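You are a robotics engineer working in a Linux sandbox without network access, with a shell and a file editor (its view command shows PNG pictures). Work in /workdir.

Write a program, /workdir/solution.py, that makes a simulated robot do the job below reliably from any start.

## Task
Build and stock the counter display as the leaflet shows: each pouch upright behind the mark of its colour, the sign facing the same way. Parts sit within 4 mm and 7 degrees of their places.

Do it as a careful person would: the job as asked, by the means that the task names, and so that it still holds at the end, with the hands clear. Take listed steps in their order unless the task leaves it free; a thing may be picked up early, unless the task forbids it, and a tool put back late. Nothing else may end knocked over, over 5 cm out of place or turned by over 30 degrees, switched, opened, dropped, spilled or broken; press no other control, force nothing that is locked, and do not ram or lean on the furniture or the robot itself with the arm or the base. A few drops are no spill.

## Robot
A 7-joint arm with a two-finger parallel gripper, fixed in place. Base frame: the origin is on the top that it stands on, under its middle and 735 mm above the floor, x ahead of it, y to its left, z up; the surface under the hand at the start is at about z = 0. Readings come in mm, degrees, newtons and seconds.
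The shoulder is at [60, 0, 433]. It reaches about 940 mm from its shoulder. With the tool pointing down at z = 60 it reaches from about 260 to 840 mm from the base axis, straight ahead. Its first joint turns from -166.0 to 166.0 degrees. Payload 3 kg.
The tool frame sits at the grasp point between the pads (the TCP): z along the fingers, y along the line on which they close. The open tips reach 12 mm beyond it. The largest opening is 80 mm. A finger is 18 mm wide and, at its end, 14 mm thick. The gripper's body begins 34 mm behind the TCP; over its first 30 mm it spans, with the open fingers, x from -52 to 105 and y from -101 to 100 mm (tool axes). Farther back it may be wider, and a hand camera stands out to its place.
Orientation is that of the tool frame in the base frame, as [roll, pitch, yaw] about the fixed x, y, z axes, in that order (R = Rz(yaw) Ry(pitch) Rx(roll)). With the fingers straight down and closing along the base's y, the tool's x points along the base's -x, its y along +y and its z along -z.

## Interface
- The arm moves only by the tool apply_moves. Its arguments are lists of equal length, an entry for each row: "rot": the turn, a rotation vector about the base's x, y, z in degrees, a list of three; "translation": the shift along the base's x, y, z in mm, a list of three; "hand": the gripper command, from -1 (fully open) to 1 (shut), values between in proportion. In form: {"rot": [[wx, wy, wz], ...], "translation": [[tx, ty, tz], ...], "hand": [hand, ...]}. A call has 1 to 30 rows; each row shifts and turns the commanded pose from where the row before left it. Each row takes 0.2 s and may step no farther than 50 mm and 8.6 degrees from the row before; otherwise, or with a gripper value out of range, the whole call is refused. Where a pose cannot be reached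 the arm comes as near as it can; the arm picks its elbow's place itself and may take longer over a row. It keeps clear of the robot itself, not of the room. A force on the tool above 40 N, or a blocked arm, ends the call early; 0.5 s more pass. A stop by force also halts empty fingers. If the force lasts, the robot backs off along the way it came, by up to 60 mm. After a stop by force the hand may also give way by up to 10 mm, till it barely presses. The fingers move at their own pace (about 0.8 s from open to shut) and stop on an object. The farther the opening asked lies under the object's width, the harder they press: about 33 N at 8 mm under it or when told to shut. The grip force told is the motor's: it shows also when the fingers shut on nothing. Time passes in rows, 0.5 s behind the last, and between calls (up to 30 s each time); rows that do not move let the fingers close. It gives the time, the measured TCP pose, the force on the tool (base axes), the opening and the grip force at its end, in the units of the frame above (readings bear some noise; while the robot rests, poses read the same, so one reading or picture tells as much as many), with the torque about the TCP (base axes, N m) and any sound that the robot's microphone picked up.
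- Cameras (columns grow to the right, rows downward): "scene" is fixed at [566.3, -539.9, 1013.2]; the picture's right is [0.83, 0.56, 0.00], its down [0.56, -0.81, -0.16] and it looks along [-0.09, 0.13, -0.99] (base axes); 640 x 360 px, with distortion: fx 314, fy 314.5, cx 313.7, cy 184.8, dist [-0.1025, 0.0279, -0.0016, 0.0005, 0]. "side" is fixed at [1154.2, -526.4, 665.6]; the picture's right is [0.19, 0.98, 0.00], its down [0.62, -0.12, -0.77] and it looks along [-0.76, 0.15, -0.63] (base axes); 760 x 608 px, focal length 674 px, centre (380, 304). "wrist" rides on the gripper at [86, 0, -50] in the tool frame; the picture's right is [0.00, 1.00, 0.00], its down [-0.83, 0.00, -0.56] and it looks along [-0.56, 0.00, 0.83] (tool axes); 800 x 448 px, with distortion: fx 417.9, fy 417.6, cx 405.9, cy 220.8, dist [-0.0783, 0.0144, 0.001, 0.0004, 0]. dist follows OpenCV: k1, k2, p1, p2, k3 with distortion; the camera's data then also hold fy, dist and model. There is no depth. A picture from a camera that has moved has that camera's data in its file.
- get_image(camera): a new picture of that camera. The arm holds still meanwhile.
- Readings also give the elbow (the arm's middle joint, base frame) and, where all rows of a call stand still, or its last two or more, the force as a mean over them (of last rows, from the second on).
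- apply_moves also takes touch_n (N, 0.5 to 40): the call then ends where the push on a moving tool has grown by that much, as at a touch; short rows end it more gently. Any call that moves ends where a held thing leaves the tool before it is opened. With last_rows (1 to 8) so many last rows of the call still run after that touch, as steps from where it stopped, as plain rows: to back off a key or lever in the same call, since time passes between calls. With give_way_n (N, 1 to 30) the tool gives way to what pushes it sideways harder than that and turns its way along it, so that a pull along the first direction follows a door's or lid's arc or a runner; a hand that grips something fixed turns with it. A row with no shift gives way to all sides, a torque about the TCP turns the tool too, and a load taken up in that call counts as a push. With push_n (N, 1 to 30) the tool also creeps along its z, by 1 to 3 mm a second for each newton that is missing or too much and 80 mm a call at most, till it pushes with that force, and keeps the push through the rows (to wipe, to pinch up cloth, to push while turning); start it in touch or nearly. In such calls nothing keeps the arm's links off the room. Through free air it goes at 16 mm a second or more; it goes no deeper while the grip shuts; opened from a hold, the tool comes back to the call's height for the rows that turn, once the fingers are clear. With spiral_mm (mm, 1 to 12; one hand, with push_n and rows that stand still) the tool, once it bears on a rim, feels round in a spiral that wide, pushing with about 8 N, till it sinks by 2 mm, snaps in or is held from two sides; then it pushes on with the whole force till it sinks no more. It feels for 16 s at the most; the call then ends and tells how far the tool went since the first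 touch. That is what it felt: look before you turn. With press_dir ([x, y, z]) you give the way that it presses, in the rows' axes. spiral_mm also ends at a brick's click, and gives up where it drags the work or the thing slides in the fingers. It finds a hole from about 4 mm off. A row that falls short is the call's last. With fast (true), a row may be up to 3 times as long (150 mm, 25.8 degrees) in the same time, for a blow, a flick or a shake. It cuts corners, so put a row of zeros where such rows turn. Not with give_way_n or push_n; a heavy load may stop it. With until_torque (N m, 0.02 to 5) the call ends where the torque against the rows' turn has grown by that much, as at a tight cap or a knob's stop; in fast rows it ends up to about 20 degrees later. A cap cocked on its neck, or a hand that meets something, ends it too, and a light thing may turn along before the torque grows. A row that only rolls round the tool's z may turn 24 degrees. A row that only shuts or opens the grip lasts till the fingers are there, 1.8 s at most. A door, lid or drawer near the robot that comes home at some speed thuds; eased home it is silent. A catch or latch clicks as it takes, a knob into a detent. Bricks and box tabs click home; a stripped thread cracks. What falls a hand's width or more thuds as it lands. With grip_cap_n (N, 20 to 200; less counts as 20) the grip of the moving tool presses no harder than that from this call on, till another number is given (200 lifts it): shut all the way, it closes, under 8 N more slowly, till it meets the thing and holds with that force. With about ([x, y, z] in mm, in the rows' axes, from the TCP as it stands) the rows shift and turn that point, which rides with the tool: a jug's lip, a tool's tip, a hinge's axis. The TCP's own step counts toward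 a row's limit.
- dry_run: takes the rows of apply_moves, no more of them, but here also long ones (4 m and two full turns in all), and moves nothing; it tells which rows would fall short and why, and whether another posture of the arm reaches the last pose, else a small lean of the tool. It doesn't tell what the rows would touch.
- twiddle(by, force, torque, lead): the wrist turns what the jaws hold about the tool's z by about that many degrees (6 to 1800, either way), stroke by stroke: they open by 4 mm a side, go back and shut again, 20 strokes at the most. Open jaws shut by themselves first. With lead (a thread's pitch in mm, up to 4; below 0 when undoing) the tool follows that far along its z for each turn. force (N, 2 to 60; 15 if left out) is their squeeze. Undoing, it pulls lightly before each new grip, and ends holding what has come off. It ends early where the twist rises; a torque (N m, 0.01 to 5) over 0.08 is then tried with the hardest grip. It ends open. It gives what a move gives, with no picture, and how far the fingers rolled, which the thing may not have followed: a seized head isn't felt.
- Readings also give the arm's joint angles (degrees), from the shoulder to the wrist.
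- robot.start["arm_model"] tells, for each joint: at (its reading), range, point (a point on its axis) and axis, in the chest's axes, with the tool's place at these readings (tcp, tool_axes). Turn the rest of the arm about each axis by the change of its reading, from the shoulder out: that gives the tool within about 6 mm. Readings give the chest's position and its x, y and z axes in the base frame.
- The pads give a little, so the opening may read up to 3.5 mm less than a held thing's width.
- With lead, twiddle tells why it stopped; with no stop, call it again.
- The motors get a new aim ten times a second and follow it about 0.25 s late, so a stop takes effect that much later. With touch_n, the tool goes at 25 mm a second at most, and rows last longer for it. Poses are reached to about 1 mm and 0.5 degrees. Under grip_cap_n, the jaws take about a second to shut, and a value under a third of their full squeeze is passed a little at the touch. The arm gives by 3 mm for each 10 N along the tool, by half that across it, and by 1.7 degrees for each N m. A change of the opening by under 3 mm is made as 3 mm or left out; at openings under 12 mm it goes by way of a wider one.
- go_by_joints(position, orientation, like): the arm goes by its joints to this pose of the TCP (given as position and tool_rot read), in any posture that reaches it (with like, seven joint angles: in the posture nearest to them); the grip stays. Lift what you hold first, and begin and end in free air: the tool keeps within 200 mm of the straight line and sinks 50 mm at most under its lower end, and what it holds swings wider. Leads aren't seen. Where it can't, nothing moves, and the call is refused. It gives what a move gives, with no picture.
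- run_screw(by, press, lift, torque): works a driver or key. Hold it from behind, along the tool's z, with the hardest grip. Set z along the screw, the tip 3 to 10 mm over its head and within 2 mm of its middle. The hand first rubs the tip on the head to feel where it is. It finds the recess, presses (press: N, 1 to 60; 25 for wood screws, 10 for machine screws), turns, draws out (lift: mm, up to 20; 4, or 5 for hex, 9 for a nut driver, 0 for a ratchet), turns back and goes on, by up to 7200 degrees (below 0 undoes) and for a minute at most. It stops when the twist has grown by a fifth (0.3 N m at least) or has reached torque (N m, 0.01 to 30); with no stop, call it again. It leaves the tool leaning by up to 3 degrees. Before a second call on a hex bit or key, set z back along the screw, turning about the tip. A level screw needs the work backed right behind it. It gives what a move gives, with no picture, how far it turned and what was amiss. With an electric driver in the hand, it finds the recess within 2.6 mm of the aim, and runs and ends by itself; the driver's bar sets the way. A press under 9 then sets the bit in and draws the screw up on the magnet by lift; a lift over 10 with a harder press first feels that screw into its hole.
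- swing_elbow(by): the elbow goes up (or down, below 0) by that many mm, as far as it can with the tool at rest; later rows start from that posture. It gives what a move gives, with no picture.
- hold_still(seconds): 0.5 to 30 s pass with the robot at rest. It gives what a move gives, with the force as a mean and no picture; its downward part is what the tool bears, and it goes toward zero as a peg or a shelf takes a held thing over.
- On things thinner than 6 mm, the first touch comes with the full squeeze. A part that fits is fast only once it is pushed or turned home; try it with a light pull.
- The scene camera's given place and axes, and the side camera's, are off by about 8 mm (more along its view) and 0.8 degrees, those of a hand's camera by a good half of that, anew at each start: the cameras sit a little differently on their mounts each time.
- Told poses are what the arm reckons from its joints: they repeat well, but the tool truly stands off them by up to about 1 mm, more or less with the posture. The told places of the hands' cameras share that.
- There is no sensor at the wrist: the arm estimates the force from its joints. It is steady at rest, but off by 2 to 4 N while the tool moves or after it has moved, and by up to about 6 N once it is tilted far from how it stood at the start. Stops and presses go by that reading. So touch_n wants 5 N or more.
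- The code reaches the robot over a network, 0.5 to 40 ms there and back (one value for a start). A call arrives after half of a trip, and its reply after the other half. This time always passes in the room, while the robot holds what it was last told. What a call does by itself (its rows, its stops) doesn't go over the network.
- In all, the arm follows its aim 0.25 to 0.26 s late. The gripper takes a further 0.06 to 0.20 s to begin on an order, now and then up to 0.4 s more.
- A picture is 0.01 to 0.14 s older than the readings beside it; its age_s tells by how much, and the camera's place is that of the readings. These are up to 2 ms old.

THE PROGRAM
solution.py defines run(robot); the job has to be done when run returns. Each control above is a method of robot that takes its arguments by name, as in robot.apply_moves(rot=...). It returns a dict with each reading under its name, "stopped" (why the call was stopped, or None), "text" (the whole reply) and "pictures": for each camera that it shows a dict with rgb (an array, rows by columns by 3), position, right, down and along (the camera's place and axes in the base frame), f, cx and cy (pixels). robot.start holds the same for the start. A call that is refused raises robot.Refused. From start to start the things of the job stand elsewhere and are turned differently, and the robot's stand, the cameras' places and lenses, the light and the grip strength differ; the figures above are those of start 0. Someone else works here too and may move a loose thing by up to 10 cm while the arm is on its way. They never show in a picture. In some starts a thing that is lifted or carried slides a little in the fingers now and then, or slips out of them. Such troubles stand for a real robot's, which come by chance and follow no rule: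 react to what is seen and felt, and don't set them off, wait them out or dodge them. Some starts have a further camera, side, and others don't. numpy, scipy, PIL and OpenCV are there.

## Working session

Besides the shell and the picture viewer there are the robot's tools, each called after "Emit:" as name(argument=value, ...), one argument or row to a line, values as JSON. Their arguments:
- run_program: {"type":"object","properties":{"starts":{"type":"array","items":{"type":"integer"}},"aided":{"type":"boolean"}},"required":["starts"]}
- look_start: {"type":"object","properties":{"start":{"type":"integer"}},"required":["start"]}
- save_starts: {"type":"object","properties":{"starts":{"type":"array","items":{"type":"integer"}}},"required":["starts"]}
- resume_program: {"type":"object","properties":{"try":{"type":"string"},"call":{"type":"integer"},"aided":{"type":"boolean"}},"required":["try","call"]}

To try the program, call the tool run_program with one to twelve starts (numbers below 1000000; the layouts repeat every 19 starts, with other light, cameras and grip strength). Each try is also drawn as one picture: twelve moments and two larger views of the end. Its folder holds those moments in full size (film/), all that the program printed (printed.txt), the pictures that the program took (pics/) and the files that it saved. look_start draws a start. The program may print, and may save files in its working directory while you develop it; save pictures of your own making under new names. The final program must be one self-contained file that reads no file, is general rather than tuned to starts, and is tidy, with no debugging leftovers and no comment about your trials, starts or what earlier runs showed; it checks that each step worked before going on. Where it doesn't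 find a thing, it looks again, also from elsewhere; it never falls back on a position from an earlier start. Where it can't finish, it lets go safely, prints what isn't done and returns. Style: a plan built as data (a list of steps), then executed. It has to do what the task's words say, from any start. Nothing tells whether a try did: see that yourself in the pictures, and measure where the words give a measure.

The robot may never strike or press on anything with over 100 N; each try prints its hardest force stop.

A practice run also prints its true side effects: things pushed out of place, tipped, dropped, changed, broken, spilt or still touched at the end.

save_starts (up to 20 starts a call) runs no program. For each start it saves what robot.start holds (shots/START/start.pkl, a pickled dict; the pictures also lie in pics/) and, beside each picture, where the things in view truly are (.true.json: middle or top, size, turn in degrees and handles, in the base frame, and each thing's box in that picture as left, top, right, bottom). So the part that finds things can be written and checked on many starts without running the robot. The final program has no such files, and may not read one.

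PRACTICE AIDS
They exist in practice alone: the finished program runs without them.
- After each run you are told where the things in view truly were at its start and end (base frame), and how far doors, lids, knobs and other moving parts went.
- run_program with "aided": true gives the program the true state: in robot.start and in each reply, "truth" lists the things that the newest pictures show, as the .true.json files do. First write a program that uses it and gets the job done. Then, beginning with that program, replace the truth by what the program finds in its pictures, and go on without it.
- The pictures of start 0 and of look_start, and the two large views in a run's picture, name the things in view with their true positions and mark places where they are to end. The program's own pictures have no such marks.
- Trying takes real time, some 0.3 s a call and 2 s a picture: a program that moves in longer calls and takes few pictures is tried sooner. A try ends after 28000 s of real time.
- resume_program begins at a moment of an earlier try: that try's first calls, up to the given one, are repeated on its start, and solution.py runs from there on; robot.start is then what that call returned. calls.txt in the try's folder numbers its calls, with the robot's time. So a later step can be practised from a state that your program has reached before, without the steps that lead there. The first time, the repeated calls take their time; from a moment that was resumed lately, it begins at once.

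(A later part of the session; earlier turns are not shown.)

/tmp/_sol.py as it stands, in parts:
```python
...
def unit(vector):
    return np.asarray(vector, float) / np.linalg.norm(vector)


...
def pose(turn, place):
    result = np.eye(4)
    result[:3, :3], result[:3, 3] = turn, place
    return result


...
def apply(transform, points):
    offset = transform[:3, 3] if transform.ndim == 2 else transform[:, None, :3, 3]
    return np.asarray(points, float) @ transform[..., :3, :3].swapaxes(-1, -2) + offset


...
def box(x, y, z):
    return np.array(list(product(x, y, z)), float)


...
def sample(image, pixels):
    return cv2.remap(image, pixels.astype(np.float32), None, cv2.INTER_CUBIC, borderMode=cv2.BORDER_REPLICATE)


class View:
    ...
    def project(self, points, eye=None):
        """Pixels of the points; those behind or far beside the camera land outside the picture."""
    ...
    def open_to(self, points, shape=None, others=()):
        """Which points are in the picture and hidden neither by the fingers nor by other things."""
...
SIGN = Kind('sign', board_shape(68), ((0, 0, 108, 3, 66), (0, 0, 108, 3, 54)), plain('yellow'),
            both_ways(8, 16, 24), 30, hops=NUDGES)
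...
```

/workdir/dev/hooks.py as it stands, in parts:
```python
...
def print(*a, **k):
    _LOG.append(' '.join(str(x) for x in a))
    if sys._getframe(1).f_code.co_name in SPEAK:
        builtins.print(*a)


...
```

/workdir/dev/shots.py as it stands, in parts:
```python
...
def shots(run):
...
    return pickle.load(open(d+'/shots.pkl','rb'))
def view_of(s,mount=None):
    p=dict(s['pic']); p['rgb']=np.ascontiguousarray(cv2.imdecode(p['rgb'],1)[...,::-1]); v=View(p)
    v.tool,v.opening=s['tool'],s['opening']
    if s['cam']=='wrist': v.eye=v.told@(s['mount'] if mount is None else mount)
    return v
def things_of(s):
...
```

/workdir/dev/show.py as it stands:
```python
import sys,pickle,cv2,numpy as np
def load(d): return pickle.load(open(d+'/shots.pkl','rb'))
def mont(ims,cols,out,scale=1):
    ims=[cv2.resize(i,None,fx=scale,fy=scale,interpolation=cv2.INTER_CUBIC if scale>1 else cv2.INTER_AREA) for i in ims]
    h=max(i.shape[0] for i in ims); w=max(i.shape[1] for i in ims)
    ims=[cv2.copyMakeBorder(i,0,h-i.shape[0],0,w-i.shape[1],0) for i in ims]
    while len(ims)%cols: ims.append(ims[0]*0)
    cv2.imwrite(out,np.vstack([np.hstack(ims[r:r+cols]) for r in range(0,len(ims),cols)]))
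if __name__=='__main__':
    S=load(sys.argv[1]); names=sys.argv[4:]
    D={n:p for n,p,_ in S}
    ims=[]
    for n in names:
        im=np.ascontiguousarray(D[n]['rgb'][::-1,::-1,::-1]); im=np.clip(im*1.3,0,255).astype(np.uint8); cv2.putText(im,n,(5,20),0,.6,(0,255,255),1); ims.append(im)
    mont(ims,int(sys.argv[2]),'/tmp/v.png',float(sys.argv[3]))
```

View /workdir/start0/pics/000_side.png

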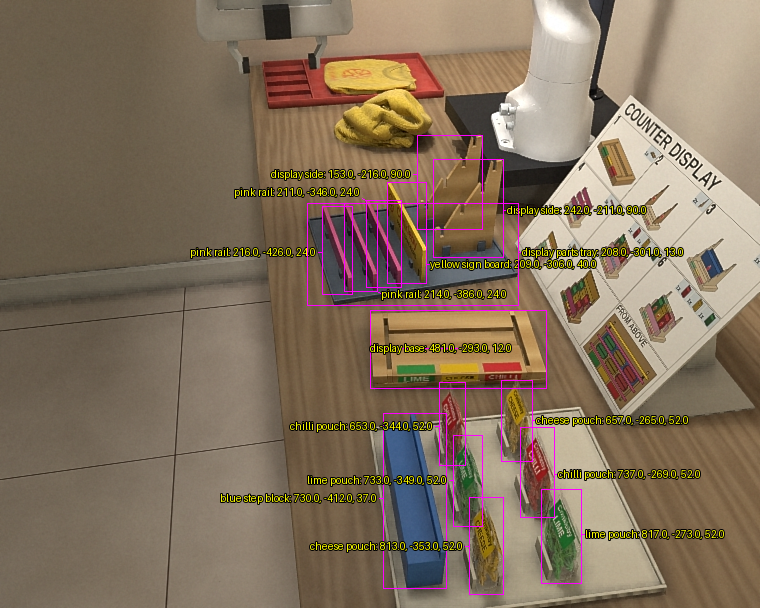

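```bash
cd /workdir; cat dev/lib.py dev/shots.py; cat /tmp/d3.py; ls runs shots; ls /tmp/*.py
```

```text
import glob,sys,pickle,time,json,types
_src=''.join(open(f).read() for f in sorted(glob.glob('/workdir/src/*.py')))
open('/tmp/_sol.py','w').write(_src)
exec(compile(_src,'/tmp/_sol.py','exec'))
np.set_printoptions(precision=2,suppress=True,linewidth=170)
from show import mont, load
def draw(view,items,im=None,s=2,others=()):
    if im is None: im=cv2.resize(np.ascontiguousarray(view.rgb[...,::-1]),None,fx=s,fy=s,interpolation=cv2.INTER_CUBIC)
    for shape,place in items:
        sc,_=probe([view],shape,place,others,5)
        if not sc: continue
        for p,f,w in zip(sc[0].pixels,sc[0].found(),sc[0].weights):
            cv2.circle(im,tuple(np.round(((p+.5)*s-.5)*16).astype(int)),20,((0,255,0) if w==1 else (255,255,0)) if f else (0,0,255),-1,cv2.LINE_AA,4)
    return im
def mkview(p,o,mount=None):
    v=View(p)
    if o.get('position') is not None:
        v.tool=pose(Rotation.from_euler('xyz',o['tool_rot'],degrees=True).as_matrix(),o['position']); v.opening=o['opening']
    if mount is not None: v.eye=v.told@mount
    return v
NS=types.SimpleNamespace
KINDS={'display base':BASE,'display side':SIDE,'blue step block':STEP,'pink rail':RAIL,'yellow sign board':SIGN,'chilli pouch':POUCH,'lime pouch':POUCH,'cheese pouch':POUCH}
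COL={'chilli pouch':('red',)*3,'lime pouch':('green',)*3,'cheese pouch':('yellow',)*3}
def truth_things(L):
    D={(t['name'],tuple(t['centre'])):t for t in L if t['name'] in KINDS}
    return [Thing(KINDS[t['name']],shift(*t['centre'][:2],t['foot_top_z'][0])@spin(z=t['yaw']),COL.get(t['name'])) for t in D.values()]
def start(s):
    st=pickle.load(open(f'/workdir/shots/{s}/start.pkl','rb'))
    return st,truth_things([t for c in st['pictures'] for t in json.load(open(f'/workdir/shots/{s}/pics/000_{c}.true.json'))['things']])
"""python3 dev/shots.py RUN cols scale overlay(0/1) n n n ... -> /tmp/v.png"""
import sys; sys.path.insert(0,'/workdir/dev')
from lib import *
BYNAME={k.name:k for k in KINDS.values()}
def shots(run):
    r,_,st=str(run).partition('/'); d=glob.glob(f'/workdir/runs/{int(r):03d}_start{st or "*"}')[0]
    return pickle.load(open(d+'/shots.pkl','rb'))
def view_of(s,mount=None):
    p=dict(s['pic']); p['rgb']=np.ascontiguousarray(cv2.imdecode(p['rgb'],1)[...,::-1]); v=View(p)
    v.tool,v.opening=s['tool'],s['opening']
    if s['cam']=='wrist': v.eye=v.told@(s['mount'] if mount is None else mount)
    return v
def things_of(s):
    return [Thing(BYNAME[n],p,(c,)*3 if isinstance(c,str) else c,st and [x for x in PLAN if x.name==st][0]) for n,p,c,st in s['things']]
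def held_of(s):
    return s['held'] and Thing(BYNAME[s['held'][0]],s['tool']@inv(s['held'][1]),s['held'][2])
def tile(ims,cols):
    h=max(i.shape[0] for i in ims); w=max(i.shape[1] for i in ims)
    ims=[np.pad(i,((0,h-i.shape[0]),(0,w-i.shape[1]),(0,0))) for i in ims]
    while len(ims)%cols: ims.append(ims[0]*0)
    return np.vstack([np.hstack(ims[i:i+cols]) for i in range(0,len(ims),cols)])
if __name__=='__main__':
    S=shots(sys.argv[1]); cols=int(sys.argv[2]); sc=float(sys.argv[3]); ims=[]
    if len(sys.argv)==5:
        for i,s in enumerate(S): print(i,s['call'],s['cam'],s['stack'],s['held'] and s['held'][0])
        sys.exit()
    for n in map(int,sys.argv[5:]):
        s=S[n]; v=view_of(s); im=cv2.resize(np.ascontiguousarray(v.rgb[...,::-1]),None,fx=sc,fy=sc,interpolation=cv2.INTER_CUBIC if sc>1 else cv2.INTER_AREA)
        if sys.argv[4]=='1':
            T=things_of(s)+([held_of(s)] if s['held'] else [])
            for t in T: im=draw(v,[(t.shape,t.pose)],im,sc,[o for o in T if o is not t])
        cv2.putText(im,str(n),(4,18),0,.6,(255,255,255),2); ims.append(im)
    cv2.imwrite('/tmp/v.png',tile(ims,cols))
import sys; sys.path.insert(0,'/workdir/dev')
from shots import *
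import builtins
for run in sys.argv[1:]:
    S=shots(run); T=things_of(S[16]); t0=time.time(); known=[t for t in T if t.kind is BASE]; line=run
    for ids,kinds in (((10,11,12),(SIGN,RAIL,SIDE)),((13,14,15),(POUCH,STEP))):
        V=[view_of(S[i]) for i in ids]; c=np.mean([t.middle for t in T if t.kind in kinds],0)
        for kind in kinds:
            F=identify(V,kind,c,known,sum(t.kind is kind for t in T)); known+=F
        for g in [k for k in known if k.kind in kinds]:
            o=[k for k in known if k is not g]
            f=fit_edges(V,g.shape,levelled(g.pose,6),(1.5,1.5,.6,.3,.3,.7),o)
            if g.kind is SIGN:
                sh=[]
                for side in (-1,1):
                    t=[t for t in T if t.kind is SIGN][0]
                    points = apply(t.pose, box(np.arange(-80, 80, 2), (3.1 * side,), np.arange(20, 62, 2)))
                    r=[sample(v.likeness('red'), v.project(points[v.open_to(points,None,o)])[None])[0] for v in V if v.open_to(points,None,o).any() and side * unit(v.eye[:3, 3] - t.middle) @ t.pose[:3, 1] > 0.2]
                    sh.append('%.3f/%d'%(np.hstack(r).mean(),len(np.hstack(r))) if r else '-')
                line+=' '+str(sh); g=facing(V,g,o) or g
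            t=min([t for t in T if t.kind is g.kind],key=lambda t:np.linalg.norm(t.middle-g.middle))
            ok=np.linalg.norm(t.middle-g.middle)<3 and (g.kind is not POUCH or t.colours==g.colours)
            flip=abs(wrap(yaw_of(t.pose)-yaw_of(g.pose)))>90 and not g.kind.reversible
            line+=f" {g.kind.name[:3]}{f.support*100:.0f}{'f' if flip else '' if ok else 'X'}"
    print(line,len(known),'%.0fs'%(time.time()-t0),flush=True)
runs:
002_start1
003_start2
004_start14
005_start1
006_start4
007_start4
008_start0
008_start4
009_start4
010_start4
011_start1
011_start2
011_start3
011_start4
012_start4
012_start5
012_start6
012_start7
012_start8
012_start9
013_start8

shots:
0
1
10
11
12
13
14
15
16
17
18
2
3
4
5
6
7
8
9
/tmp/_sol.py
/tmp/a.py
/tmp/b.py
/tmp/bak.py
/tmp/c.py
/tmp/col.py
/tmp/d.py
/tmp/d1.py
/tmp/d2.py
/tmp/d3.py
/tmp/e.py
/tmp/f.py
/tmp/g.py
/tmp/k.py
/tmp/lab.py
```

```bash
cd /workdir; cat > /tmp/sg.py <<'E'
import sys; sys.path.insert(0,'/workdir/dev')
from shots import *
rows=[]
for run in ['8/0','11/1','11/2','11/3','12/4','12/5','12/6','12/7','12/8','12/9']:
    S=shots(run); T=things_of(S[16]); t=[t for t in T if t.kind is SIGN][0]; o=[k for k in T if k is not t]
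    ims=[]
    for i in (10,11,12):
        v=view_of(S[i]); c=unit(v.eye[:3,3]-t.middle)@t.pose[:3,1]; side=np.sign(c)
        X,Z=np.meshgrid(np.arange(-110,110,.8)*-side,np.arange(68,0,-.8))
        P=apply(t.pose,np.stack([X,X*0+3.1*side,Z],-1).reshape(-1,3))
        im=sample(v.rgb,v.project(P).reshape(*X.shape,2)); seen=v.open_to(P,None,o).reshape(X.shape)
        im[~seen]//=3; im=np.ascontiguousarray(im[...,::-1]); cv2.putText(im,'%s %.2f'%(run,c),(2,80),0,.4,(255,255,255),1); ims.append(im)
    rows.append(np.hstack(ims))
cv2.imwrite('/tmp/v.png',np.vstack(rows))
E
python3 /tmp/sg.py
```

```text
(no output)
```

View /tmp/v.png

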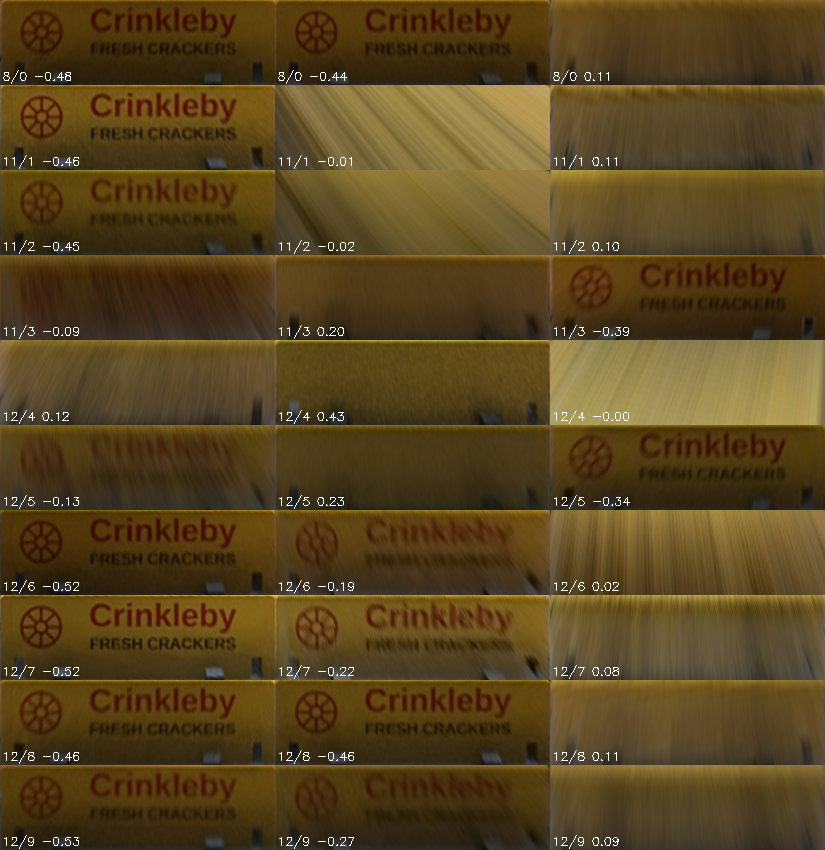

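```bash
cd /workdir; cat > /tmp/sg.py <<'E'
import sys; sys.path.insert(0,'/workdir/dev')
from shots import *
rows=[]
for run in ['8/0','11/1','11/2','11/3','12/4','12/5','12/6','12/7','12/8','12/9']:
    S=shots(run); T=things_of(S[16]); t=[t for t in T if t.kind is SIGN][0]; o=[k for k in T if k is not t]
    L=[]
    for i in list(range(10,13))+[i for i,s in enumerate(S) if i>16 and 'take' in s['stack'] and 'look_at' in s['stack']]:
        v=view_of(S[i]); c=unit(v.eye[:3,3]-t.middle)@t.pose[:3,1]; side=np.sign(c)
        if abs(c)<.15 or (S[i]['held'] and S[i]['held'][0]=='sign'): continue
        o=[k for k in things_of(S[i]) if k.kind is not SIGN]
        P=apply(t.pose,box(np.arange(-90,90,1.5),(3*side,),np.arange(38,60,1.5)))
        seen=v.open_to(P,None,o)
        if seen.sum()<600: continue
        px=sample(v.smooth,v.project(P[seen])[None])[0].clip(0)+8
        r=np.log(px[:,1]/px[:,0]); a,b=np.percentile(r,(10,90))
        L.append('%.2f:%.2f'%(c,b-a))
    print(run,*L)
E
python3 /tmp/sg.py
```

```text
8/0 -0.48:0.48 -0.44:0.44
11/1 -0.46:0.50 0.25:0.04 -0.62:0.78 -0.53:0.81
11/2 -0.45:0.34 -0.21:0.28
11/3 0.20:0.03 -0.39:0.39 0.45:0.03 -0.23:0.38
12/4 0.43:0.04 0.41:0.04 -0.24:0.50 0.23:0.04
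12/5 0.23:0.03 -0.34:0.35 -0.22:0.50 0.26:0.02
12/6 -0.52:0.48 -0.19:0.23 0.37:0.02 -0.22:0.42 -0.41:0.65 0.26:0.03
12/7 -0.52:0.53 -0.22:0.28 0.36:0.02
12/8 -0.46:0.43 -0.46:0.42 -0.61:0.66 -0.52:0.68 -0.41:0.61
12/9 -0.53:0.38 -0.27:0.22 0.36:0.02 -0.63:0.57 -0.54:0.56 -0.42:0.49
```

```bash
cd /workdir; grep -h "fit measure_grip" runs/012_start*/log.txt | awk '{print $3,$4}' | sort | uniq -c | head -0; python3 - <<'E'
import re,glob,collections,numpy as np
D=collections.defaultdict(list)
for f in glob.glob('/workdir/runs/012_start*/log.txt'):
    seen=set()
    for l in open(f):
        m=re.search(r"fit measure_grip \['(.*)'\] v\[(\d+)\].* s=([\d.]+) n=(\d+)",l)
        if m and m[2] not in seen: seen.add(m[2]); D[m[1]].append((float(m[3]),int(m[4])))
for k,v in D.items():
    v=np.array(v); print(k,len(v),np.percentile(v[:,0],(0,5,25,50,100)),np.percentile(v[:,1],(0,5,50,100)))
E
head -c 2500 runs/012_start4/log.txt; cat dev/evaltrack.py
```

```text
side 45 [0.26 0.42 0.84 0.91 1.  ] [ 65.   75.6  91.  111. ]
step block 20 [0.74 0.74 0.77 0.83 0.9 ] [66. 66. 72. 94.]
rail 60 [0.76   0.8285 0.9375 0.97   1.    ] [28. 30. 40. 68.]
sign 10 [0.97  0.97  0.975 0.995 1.   ] [36.  36.9 41.5 68. ]
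mount [-7.99  0.7  -3.8  -0.39  0.44  0.46] quality 0.9996252343222486 base [399.6  373.02   0.1    0.05   0.1   97.86]
    fit fit ['side'] v[10, 11, 12] d=[ 1.19  0.3   0.45 -0.02 -0.05 -0.25] s=0.85 n=599 sd=[0.05 0.05 0.12 0.06 0.06 0.09]
    fit fit ['side'] v[10, 11, 12] d=[ 1.21 -0.19  0.57  0.06 -0.07 -0.28] s=0.88 n=656 sd=[0.04 0.05 0.13 0.05 0.06 0.09]
    fit fit ['rail'] v[10, 11, 12] d=[ 0.98 -0.35 -0.11 -0.51 -0.06 -0.32] s=0.93 n=640 sd=[0.15 0.08 0.18 0.13 0.13 0.06]
    fit fit ['rail'] v[10, 11, 12] d=[ 1.34 -0.18  0.08 -0.34 -0.07 -0.32] s=0.94 n=616 sd=[0.16 0.08 0.18 0.13 0.14 0.06]
    fit fit ['rail'] v[10, 11, 12] d=[ 1.48 -0.14 -0.18 -0.14 -0.09 -0.29] s=0.92 n=478 sd=[0.18 0.08 0.2  0.18 0.15 0.06]
    fit fit ['sign'] v[10, 11, 12] d=[ 1.75  0.06  0.45 -0.01 -0.16 -0.29] s=0.98 n=558 sd=[0.11 0.05 0.15 0.08 0.11 0.04]
    fit fit ['step block'] v[13, 14, 15] d=[ 0.87 -0.16 -0.01  0.22 -0.03  0.24] s=0.90 n=871 sd=[0.07 0.03 0.1  0.06 0.1  0.03]
    fit fit ['pouch'] v[13, 14, 15] d=[ 1.05  0.23  0.01 -0.02  0.03  0.66] s=0.66 n=148 sd=[0.23 0.18 0.33 0.28 0.29 0.46]
    fit fit ['pouch'] v[13, 14, 15] d=[ 1.71  0.71 -0.34 -0.11 -0.02 -0.24] s=0.67 n=156 sd=[0.22 0.18 0.28 0.28 0.29 0.45]
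    fit fit ['pouch'] v[13, 14, 15] d=[ 2.08  0.6   0.52 -0.06  0.01  0.44] s=0.63 n=156 sd=[0.26 0.15 0.31 0.28 0.29 0.48]
    fit fit ['pouch'] v[13, 14, 15] d=[ 0.39 -0.83  1.38 -0.06  0.01  0.22] s=0.61 n=153 sd=[0.27 0.17 0.38 0.28 0.29 0.47]
    fit fit ['pouch'] v[13, 14, 15] d=[ 0.93  0.65 -0.29 -0.06 -0.    0.28] s=0.72 n=152 sd=[0.26 0.2  0.31 0.28 0.29 0.52]
    fit fit ['pouch'] v[13, 14, 15] d=[ 1.07  0.48  0.12 -0.05 -0.   -0.36] s=0.74 n=153 sd=[0.24 0.19 0.31 0.28 0.29 0.48]
[53] t=76.2 select left side
    grasp [  0.  42. 146.] z [-0. -0. -1.] x [ 0.  1. -0.] lean 0 cost 0.3 at [615.69 257.1    6.57] seat [-95.2   0.   10. ] cpu 2.5
[53] t=76.2 take
    fit fit ['side'] v[16] d=[-0.26 -0.28  0.19 -0.02 -0.06 -0.08] s=0.94 n=228 sd=[0.11 0.05 0.3  0.06 0.1  0.14]
    fit fit ['side'] v[16, 17] d=[-0.3   0.03  0.67  0.05 -0.1  -0.  ] s=0.92 n=343 sd=[0.05 0.05 0.14 0.05 0.04 0.07]
    held display side v19 off [ 0.35  0.07 -0.48] tilt 0 o=5.8
    fit measure_grip ['side'] v[19] d=[-0.15  0.99 -0.09 -0.07 -0.24  0.07] s=0.91 n=94 sd=[0.49 0.1  0.58 0.07 0.22 0.09]
    fit measure_grip ['side'] v[19] d=[ 1.52  0.86  0.91 -0.12 -1.09  0.06] s=0.91 n=112 sd=[0.95 0.13 4.02 0.1  0.79 0.11]
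[69] t=99.1 seat left side
    held display simport sys; sys.path.insert(0,'/workdir/dev')
from shots import *
for run in sys.argv[1:]:
    S=shots(run)
    for i,s in enumerate(S):
        if s['held'] and s['held'][0]=='pouch' and s['stack'][1]=='take':
            grip=s['held'][1]; ref=view_of(S[i-1]); im=Imprint(ref,POUCH.shape,ref.tool@inv(grip),things_of(s)); out=[]
            j=i
            while j<len(S) and S[j]['held'] and j<i+4:
                v=view_of(S[j]); pl=v.tool@inv(grip); t=time.time()
                f=im.follow(v,pl,np.array((1,.6,5,.8,1.2,.6)),things_of(S[j]),grip)
                d=difference(pl,f.pose)
                out.append(f"{d[0]:5.1f}{d[1]:5.1f}{d[2]:5.1f}{d[4]:5.1f} {f.support:.2f}/{f.count:<4.0f}"); j+=1
            print(run,i,s['held'][2][0],'|'.join(out),'%.1fs'%(time.time()-t),flush=True)
```

```bash
cd /workdir; grep "fit measure_grip \['side'\]" runs/012_start*/log.txt | grep -E "s=0\.[0-6]" | cut -c1-150; grep -h "held display side" runs/012_start8/log.txt | head -12
```

```text
runs/012_start8/log.txt:    fit measure_grip ['side'] v[20] d=[1.79 0.5  5.17 0.34 7.86 0.25] s=0.49 n=92 sd=[1.25 0.38 4.45 0.15 0.3  0.42]
runs/012_start8/log.txt:    fit measure_grip ['side'] v[27] d=[-0.48 -0.34 -0.27  0.05 -0.1  -0.21] s=0.50 n=75 sd=[0.3  0.13 0.54 0.25 0.37 0.3 ]
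runs/012_start8/log.txt:    fit measure_grip ['side'] v[27] d=[ -5.04  -0.19   0.59  -0.17 -11.8   -0.2 ] s=0.50 n=103 sd=[0.52 0.12 0.51 0.2  0.28 0.
runs/012_start8/log.txt:    fit measure_grip ['side'] v[28] d=[-0.54 -1.07 -0.27  0.34 -0.13 -0.17] s=0.40 n=74 sd=[0.33 0.1  0.44 0.25 0.33 0.28]
runs/012_start8/log.txt:    fit measure_grip ['side'] v[28] d=[ 0.06 -1.22 -2.75  1.31  1.21 -0.97] s=0.33 n=73 sd=[1.24 0.17 1.45 0.34 1.34 0.36]
runs/012_start8/log.txt:    fit measure_grip ['side'] v[29] d=[-0.34 -1.21 -0.1  -0.21 -0.1  -0.36] s=0.26 n=65 sd=[0.32 0.24 0.33 0.11 0.34 0.19]
runs/012_start8/log.txt:    fit measure_grip ['side'] v[29] d=[-0.93 -1.17  4.64 -0.14 -6.58 -0.08] s=0.35 n=76 sd=[0.64 0.23 0.64 0.14 0.4  0.26]
runs/012_start8/log.txt:    fit measure_grip ['side'] v[30] d=[ 0.21 -1.59  0.15  0.04  0.03 -0.11] s=0.35 n=79 sd=[0.32 0.15 0.32 0.24 0.35 0.27]
runs/012_start8/log.txt:    fit measure_grip ['side'] v[30] d=[-0.04 -1.58  4.44 -0.03 -1.94 -0.16] s=0.38 n=88 sd=[0.84 0.13 0.89 0.24 0.56 0.31]
    held display side v19 off [ 0.24  1.64 -0.21] tilt 0 o=5.5
    held display side v20 off [-0.2   1.95  0.11] tilt 0 o=5.5
    held display side v21 off [-0.53  2.12 -0.16] tilt 0 o=5.5
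    held display side v22 off [-1.15  1.79 -0.25] tilt 0 o=5.5
EVENT     held display side v27 off [ -0.89   1.03 -78.63] tilt 0 o=0.0
EVENT     held display side v28 off [-190.32    1.22 -194.96] tilt 0 o=0.0
EVENT     held display side v29 off [-191.29    1.68  -19.78] tilt 0 o=0.0
EVENT     held display side v30 off [-189.73    1.58    1.2 ] tilt 0 o=0.0
```

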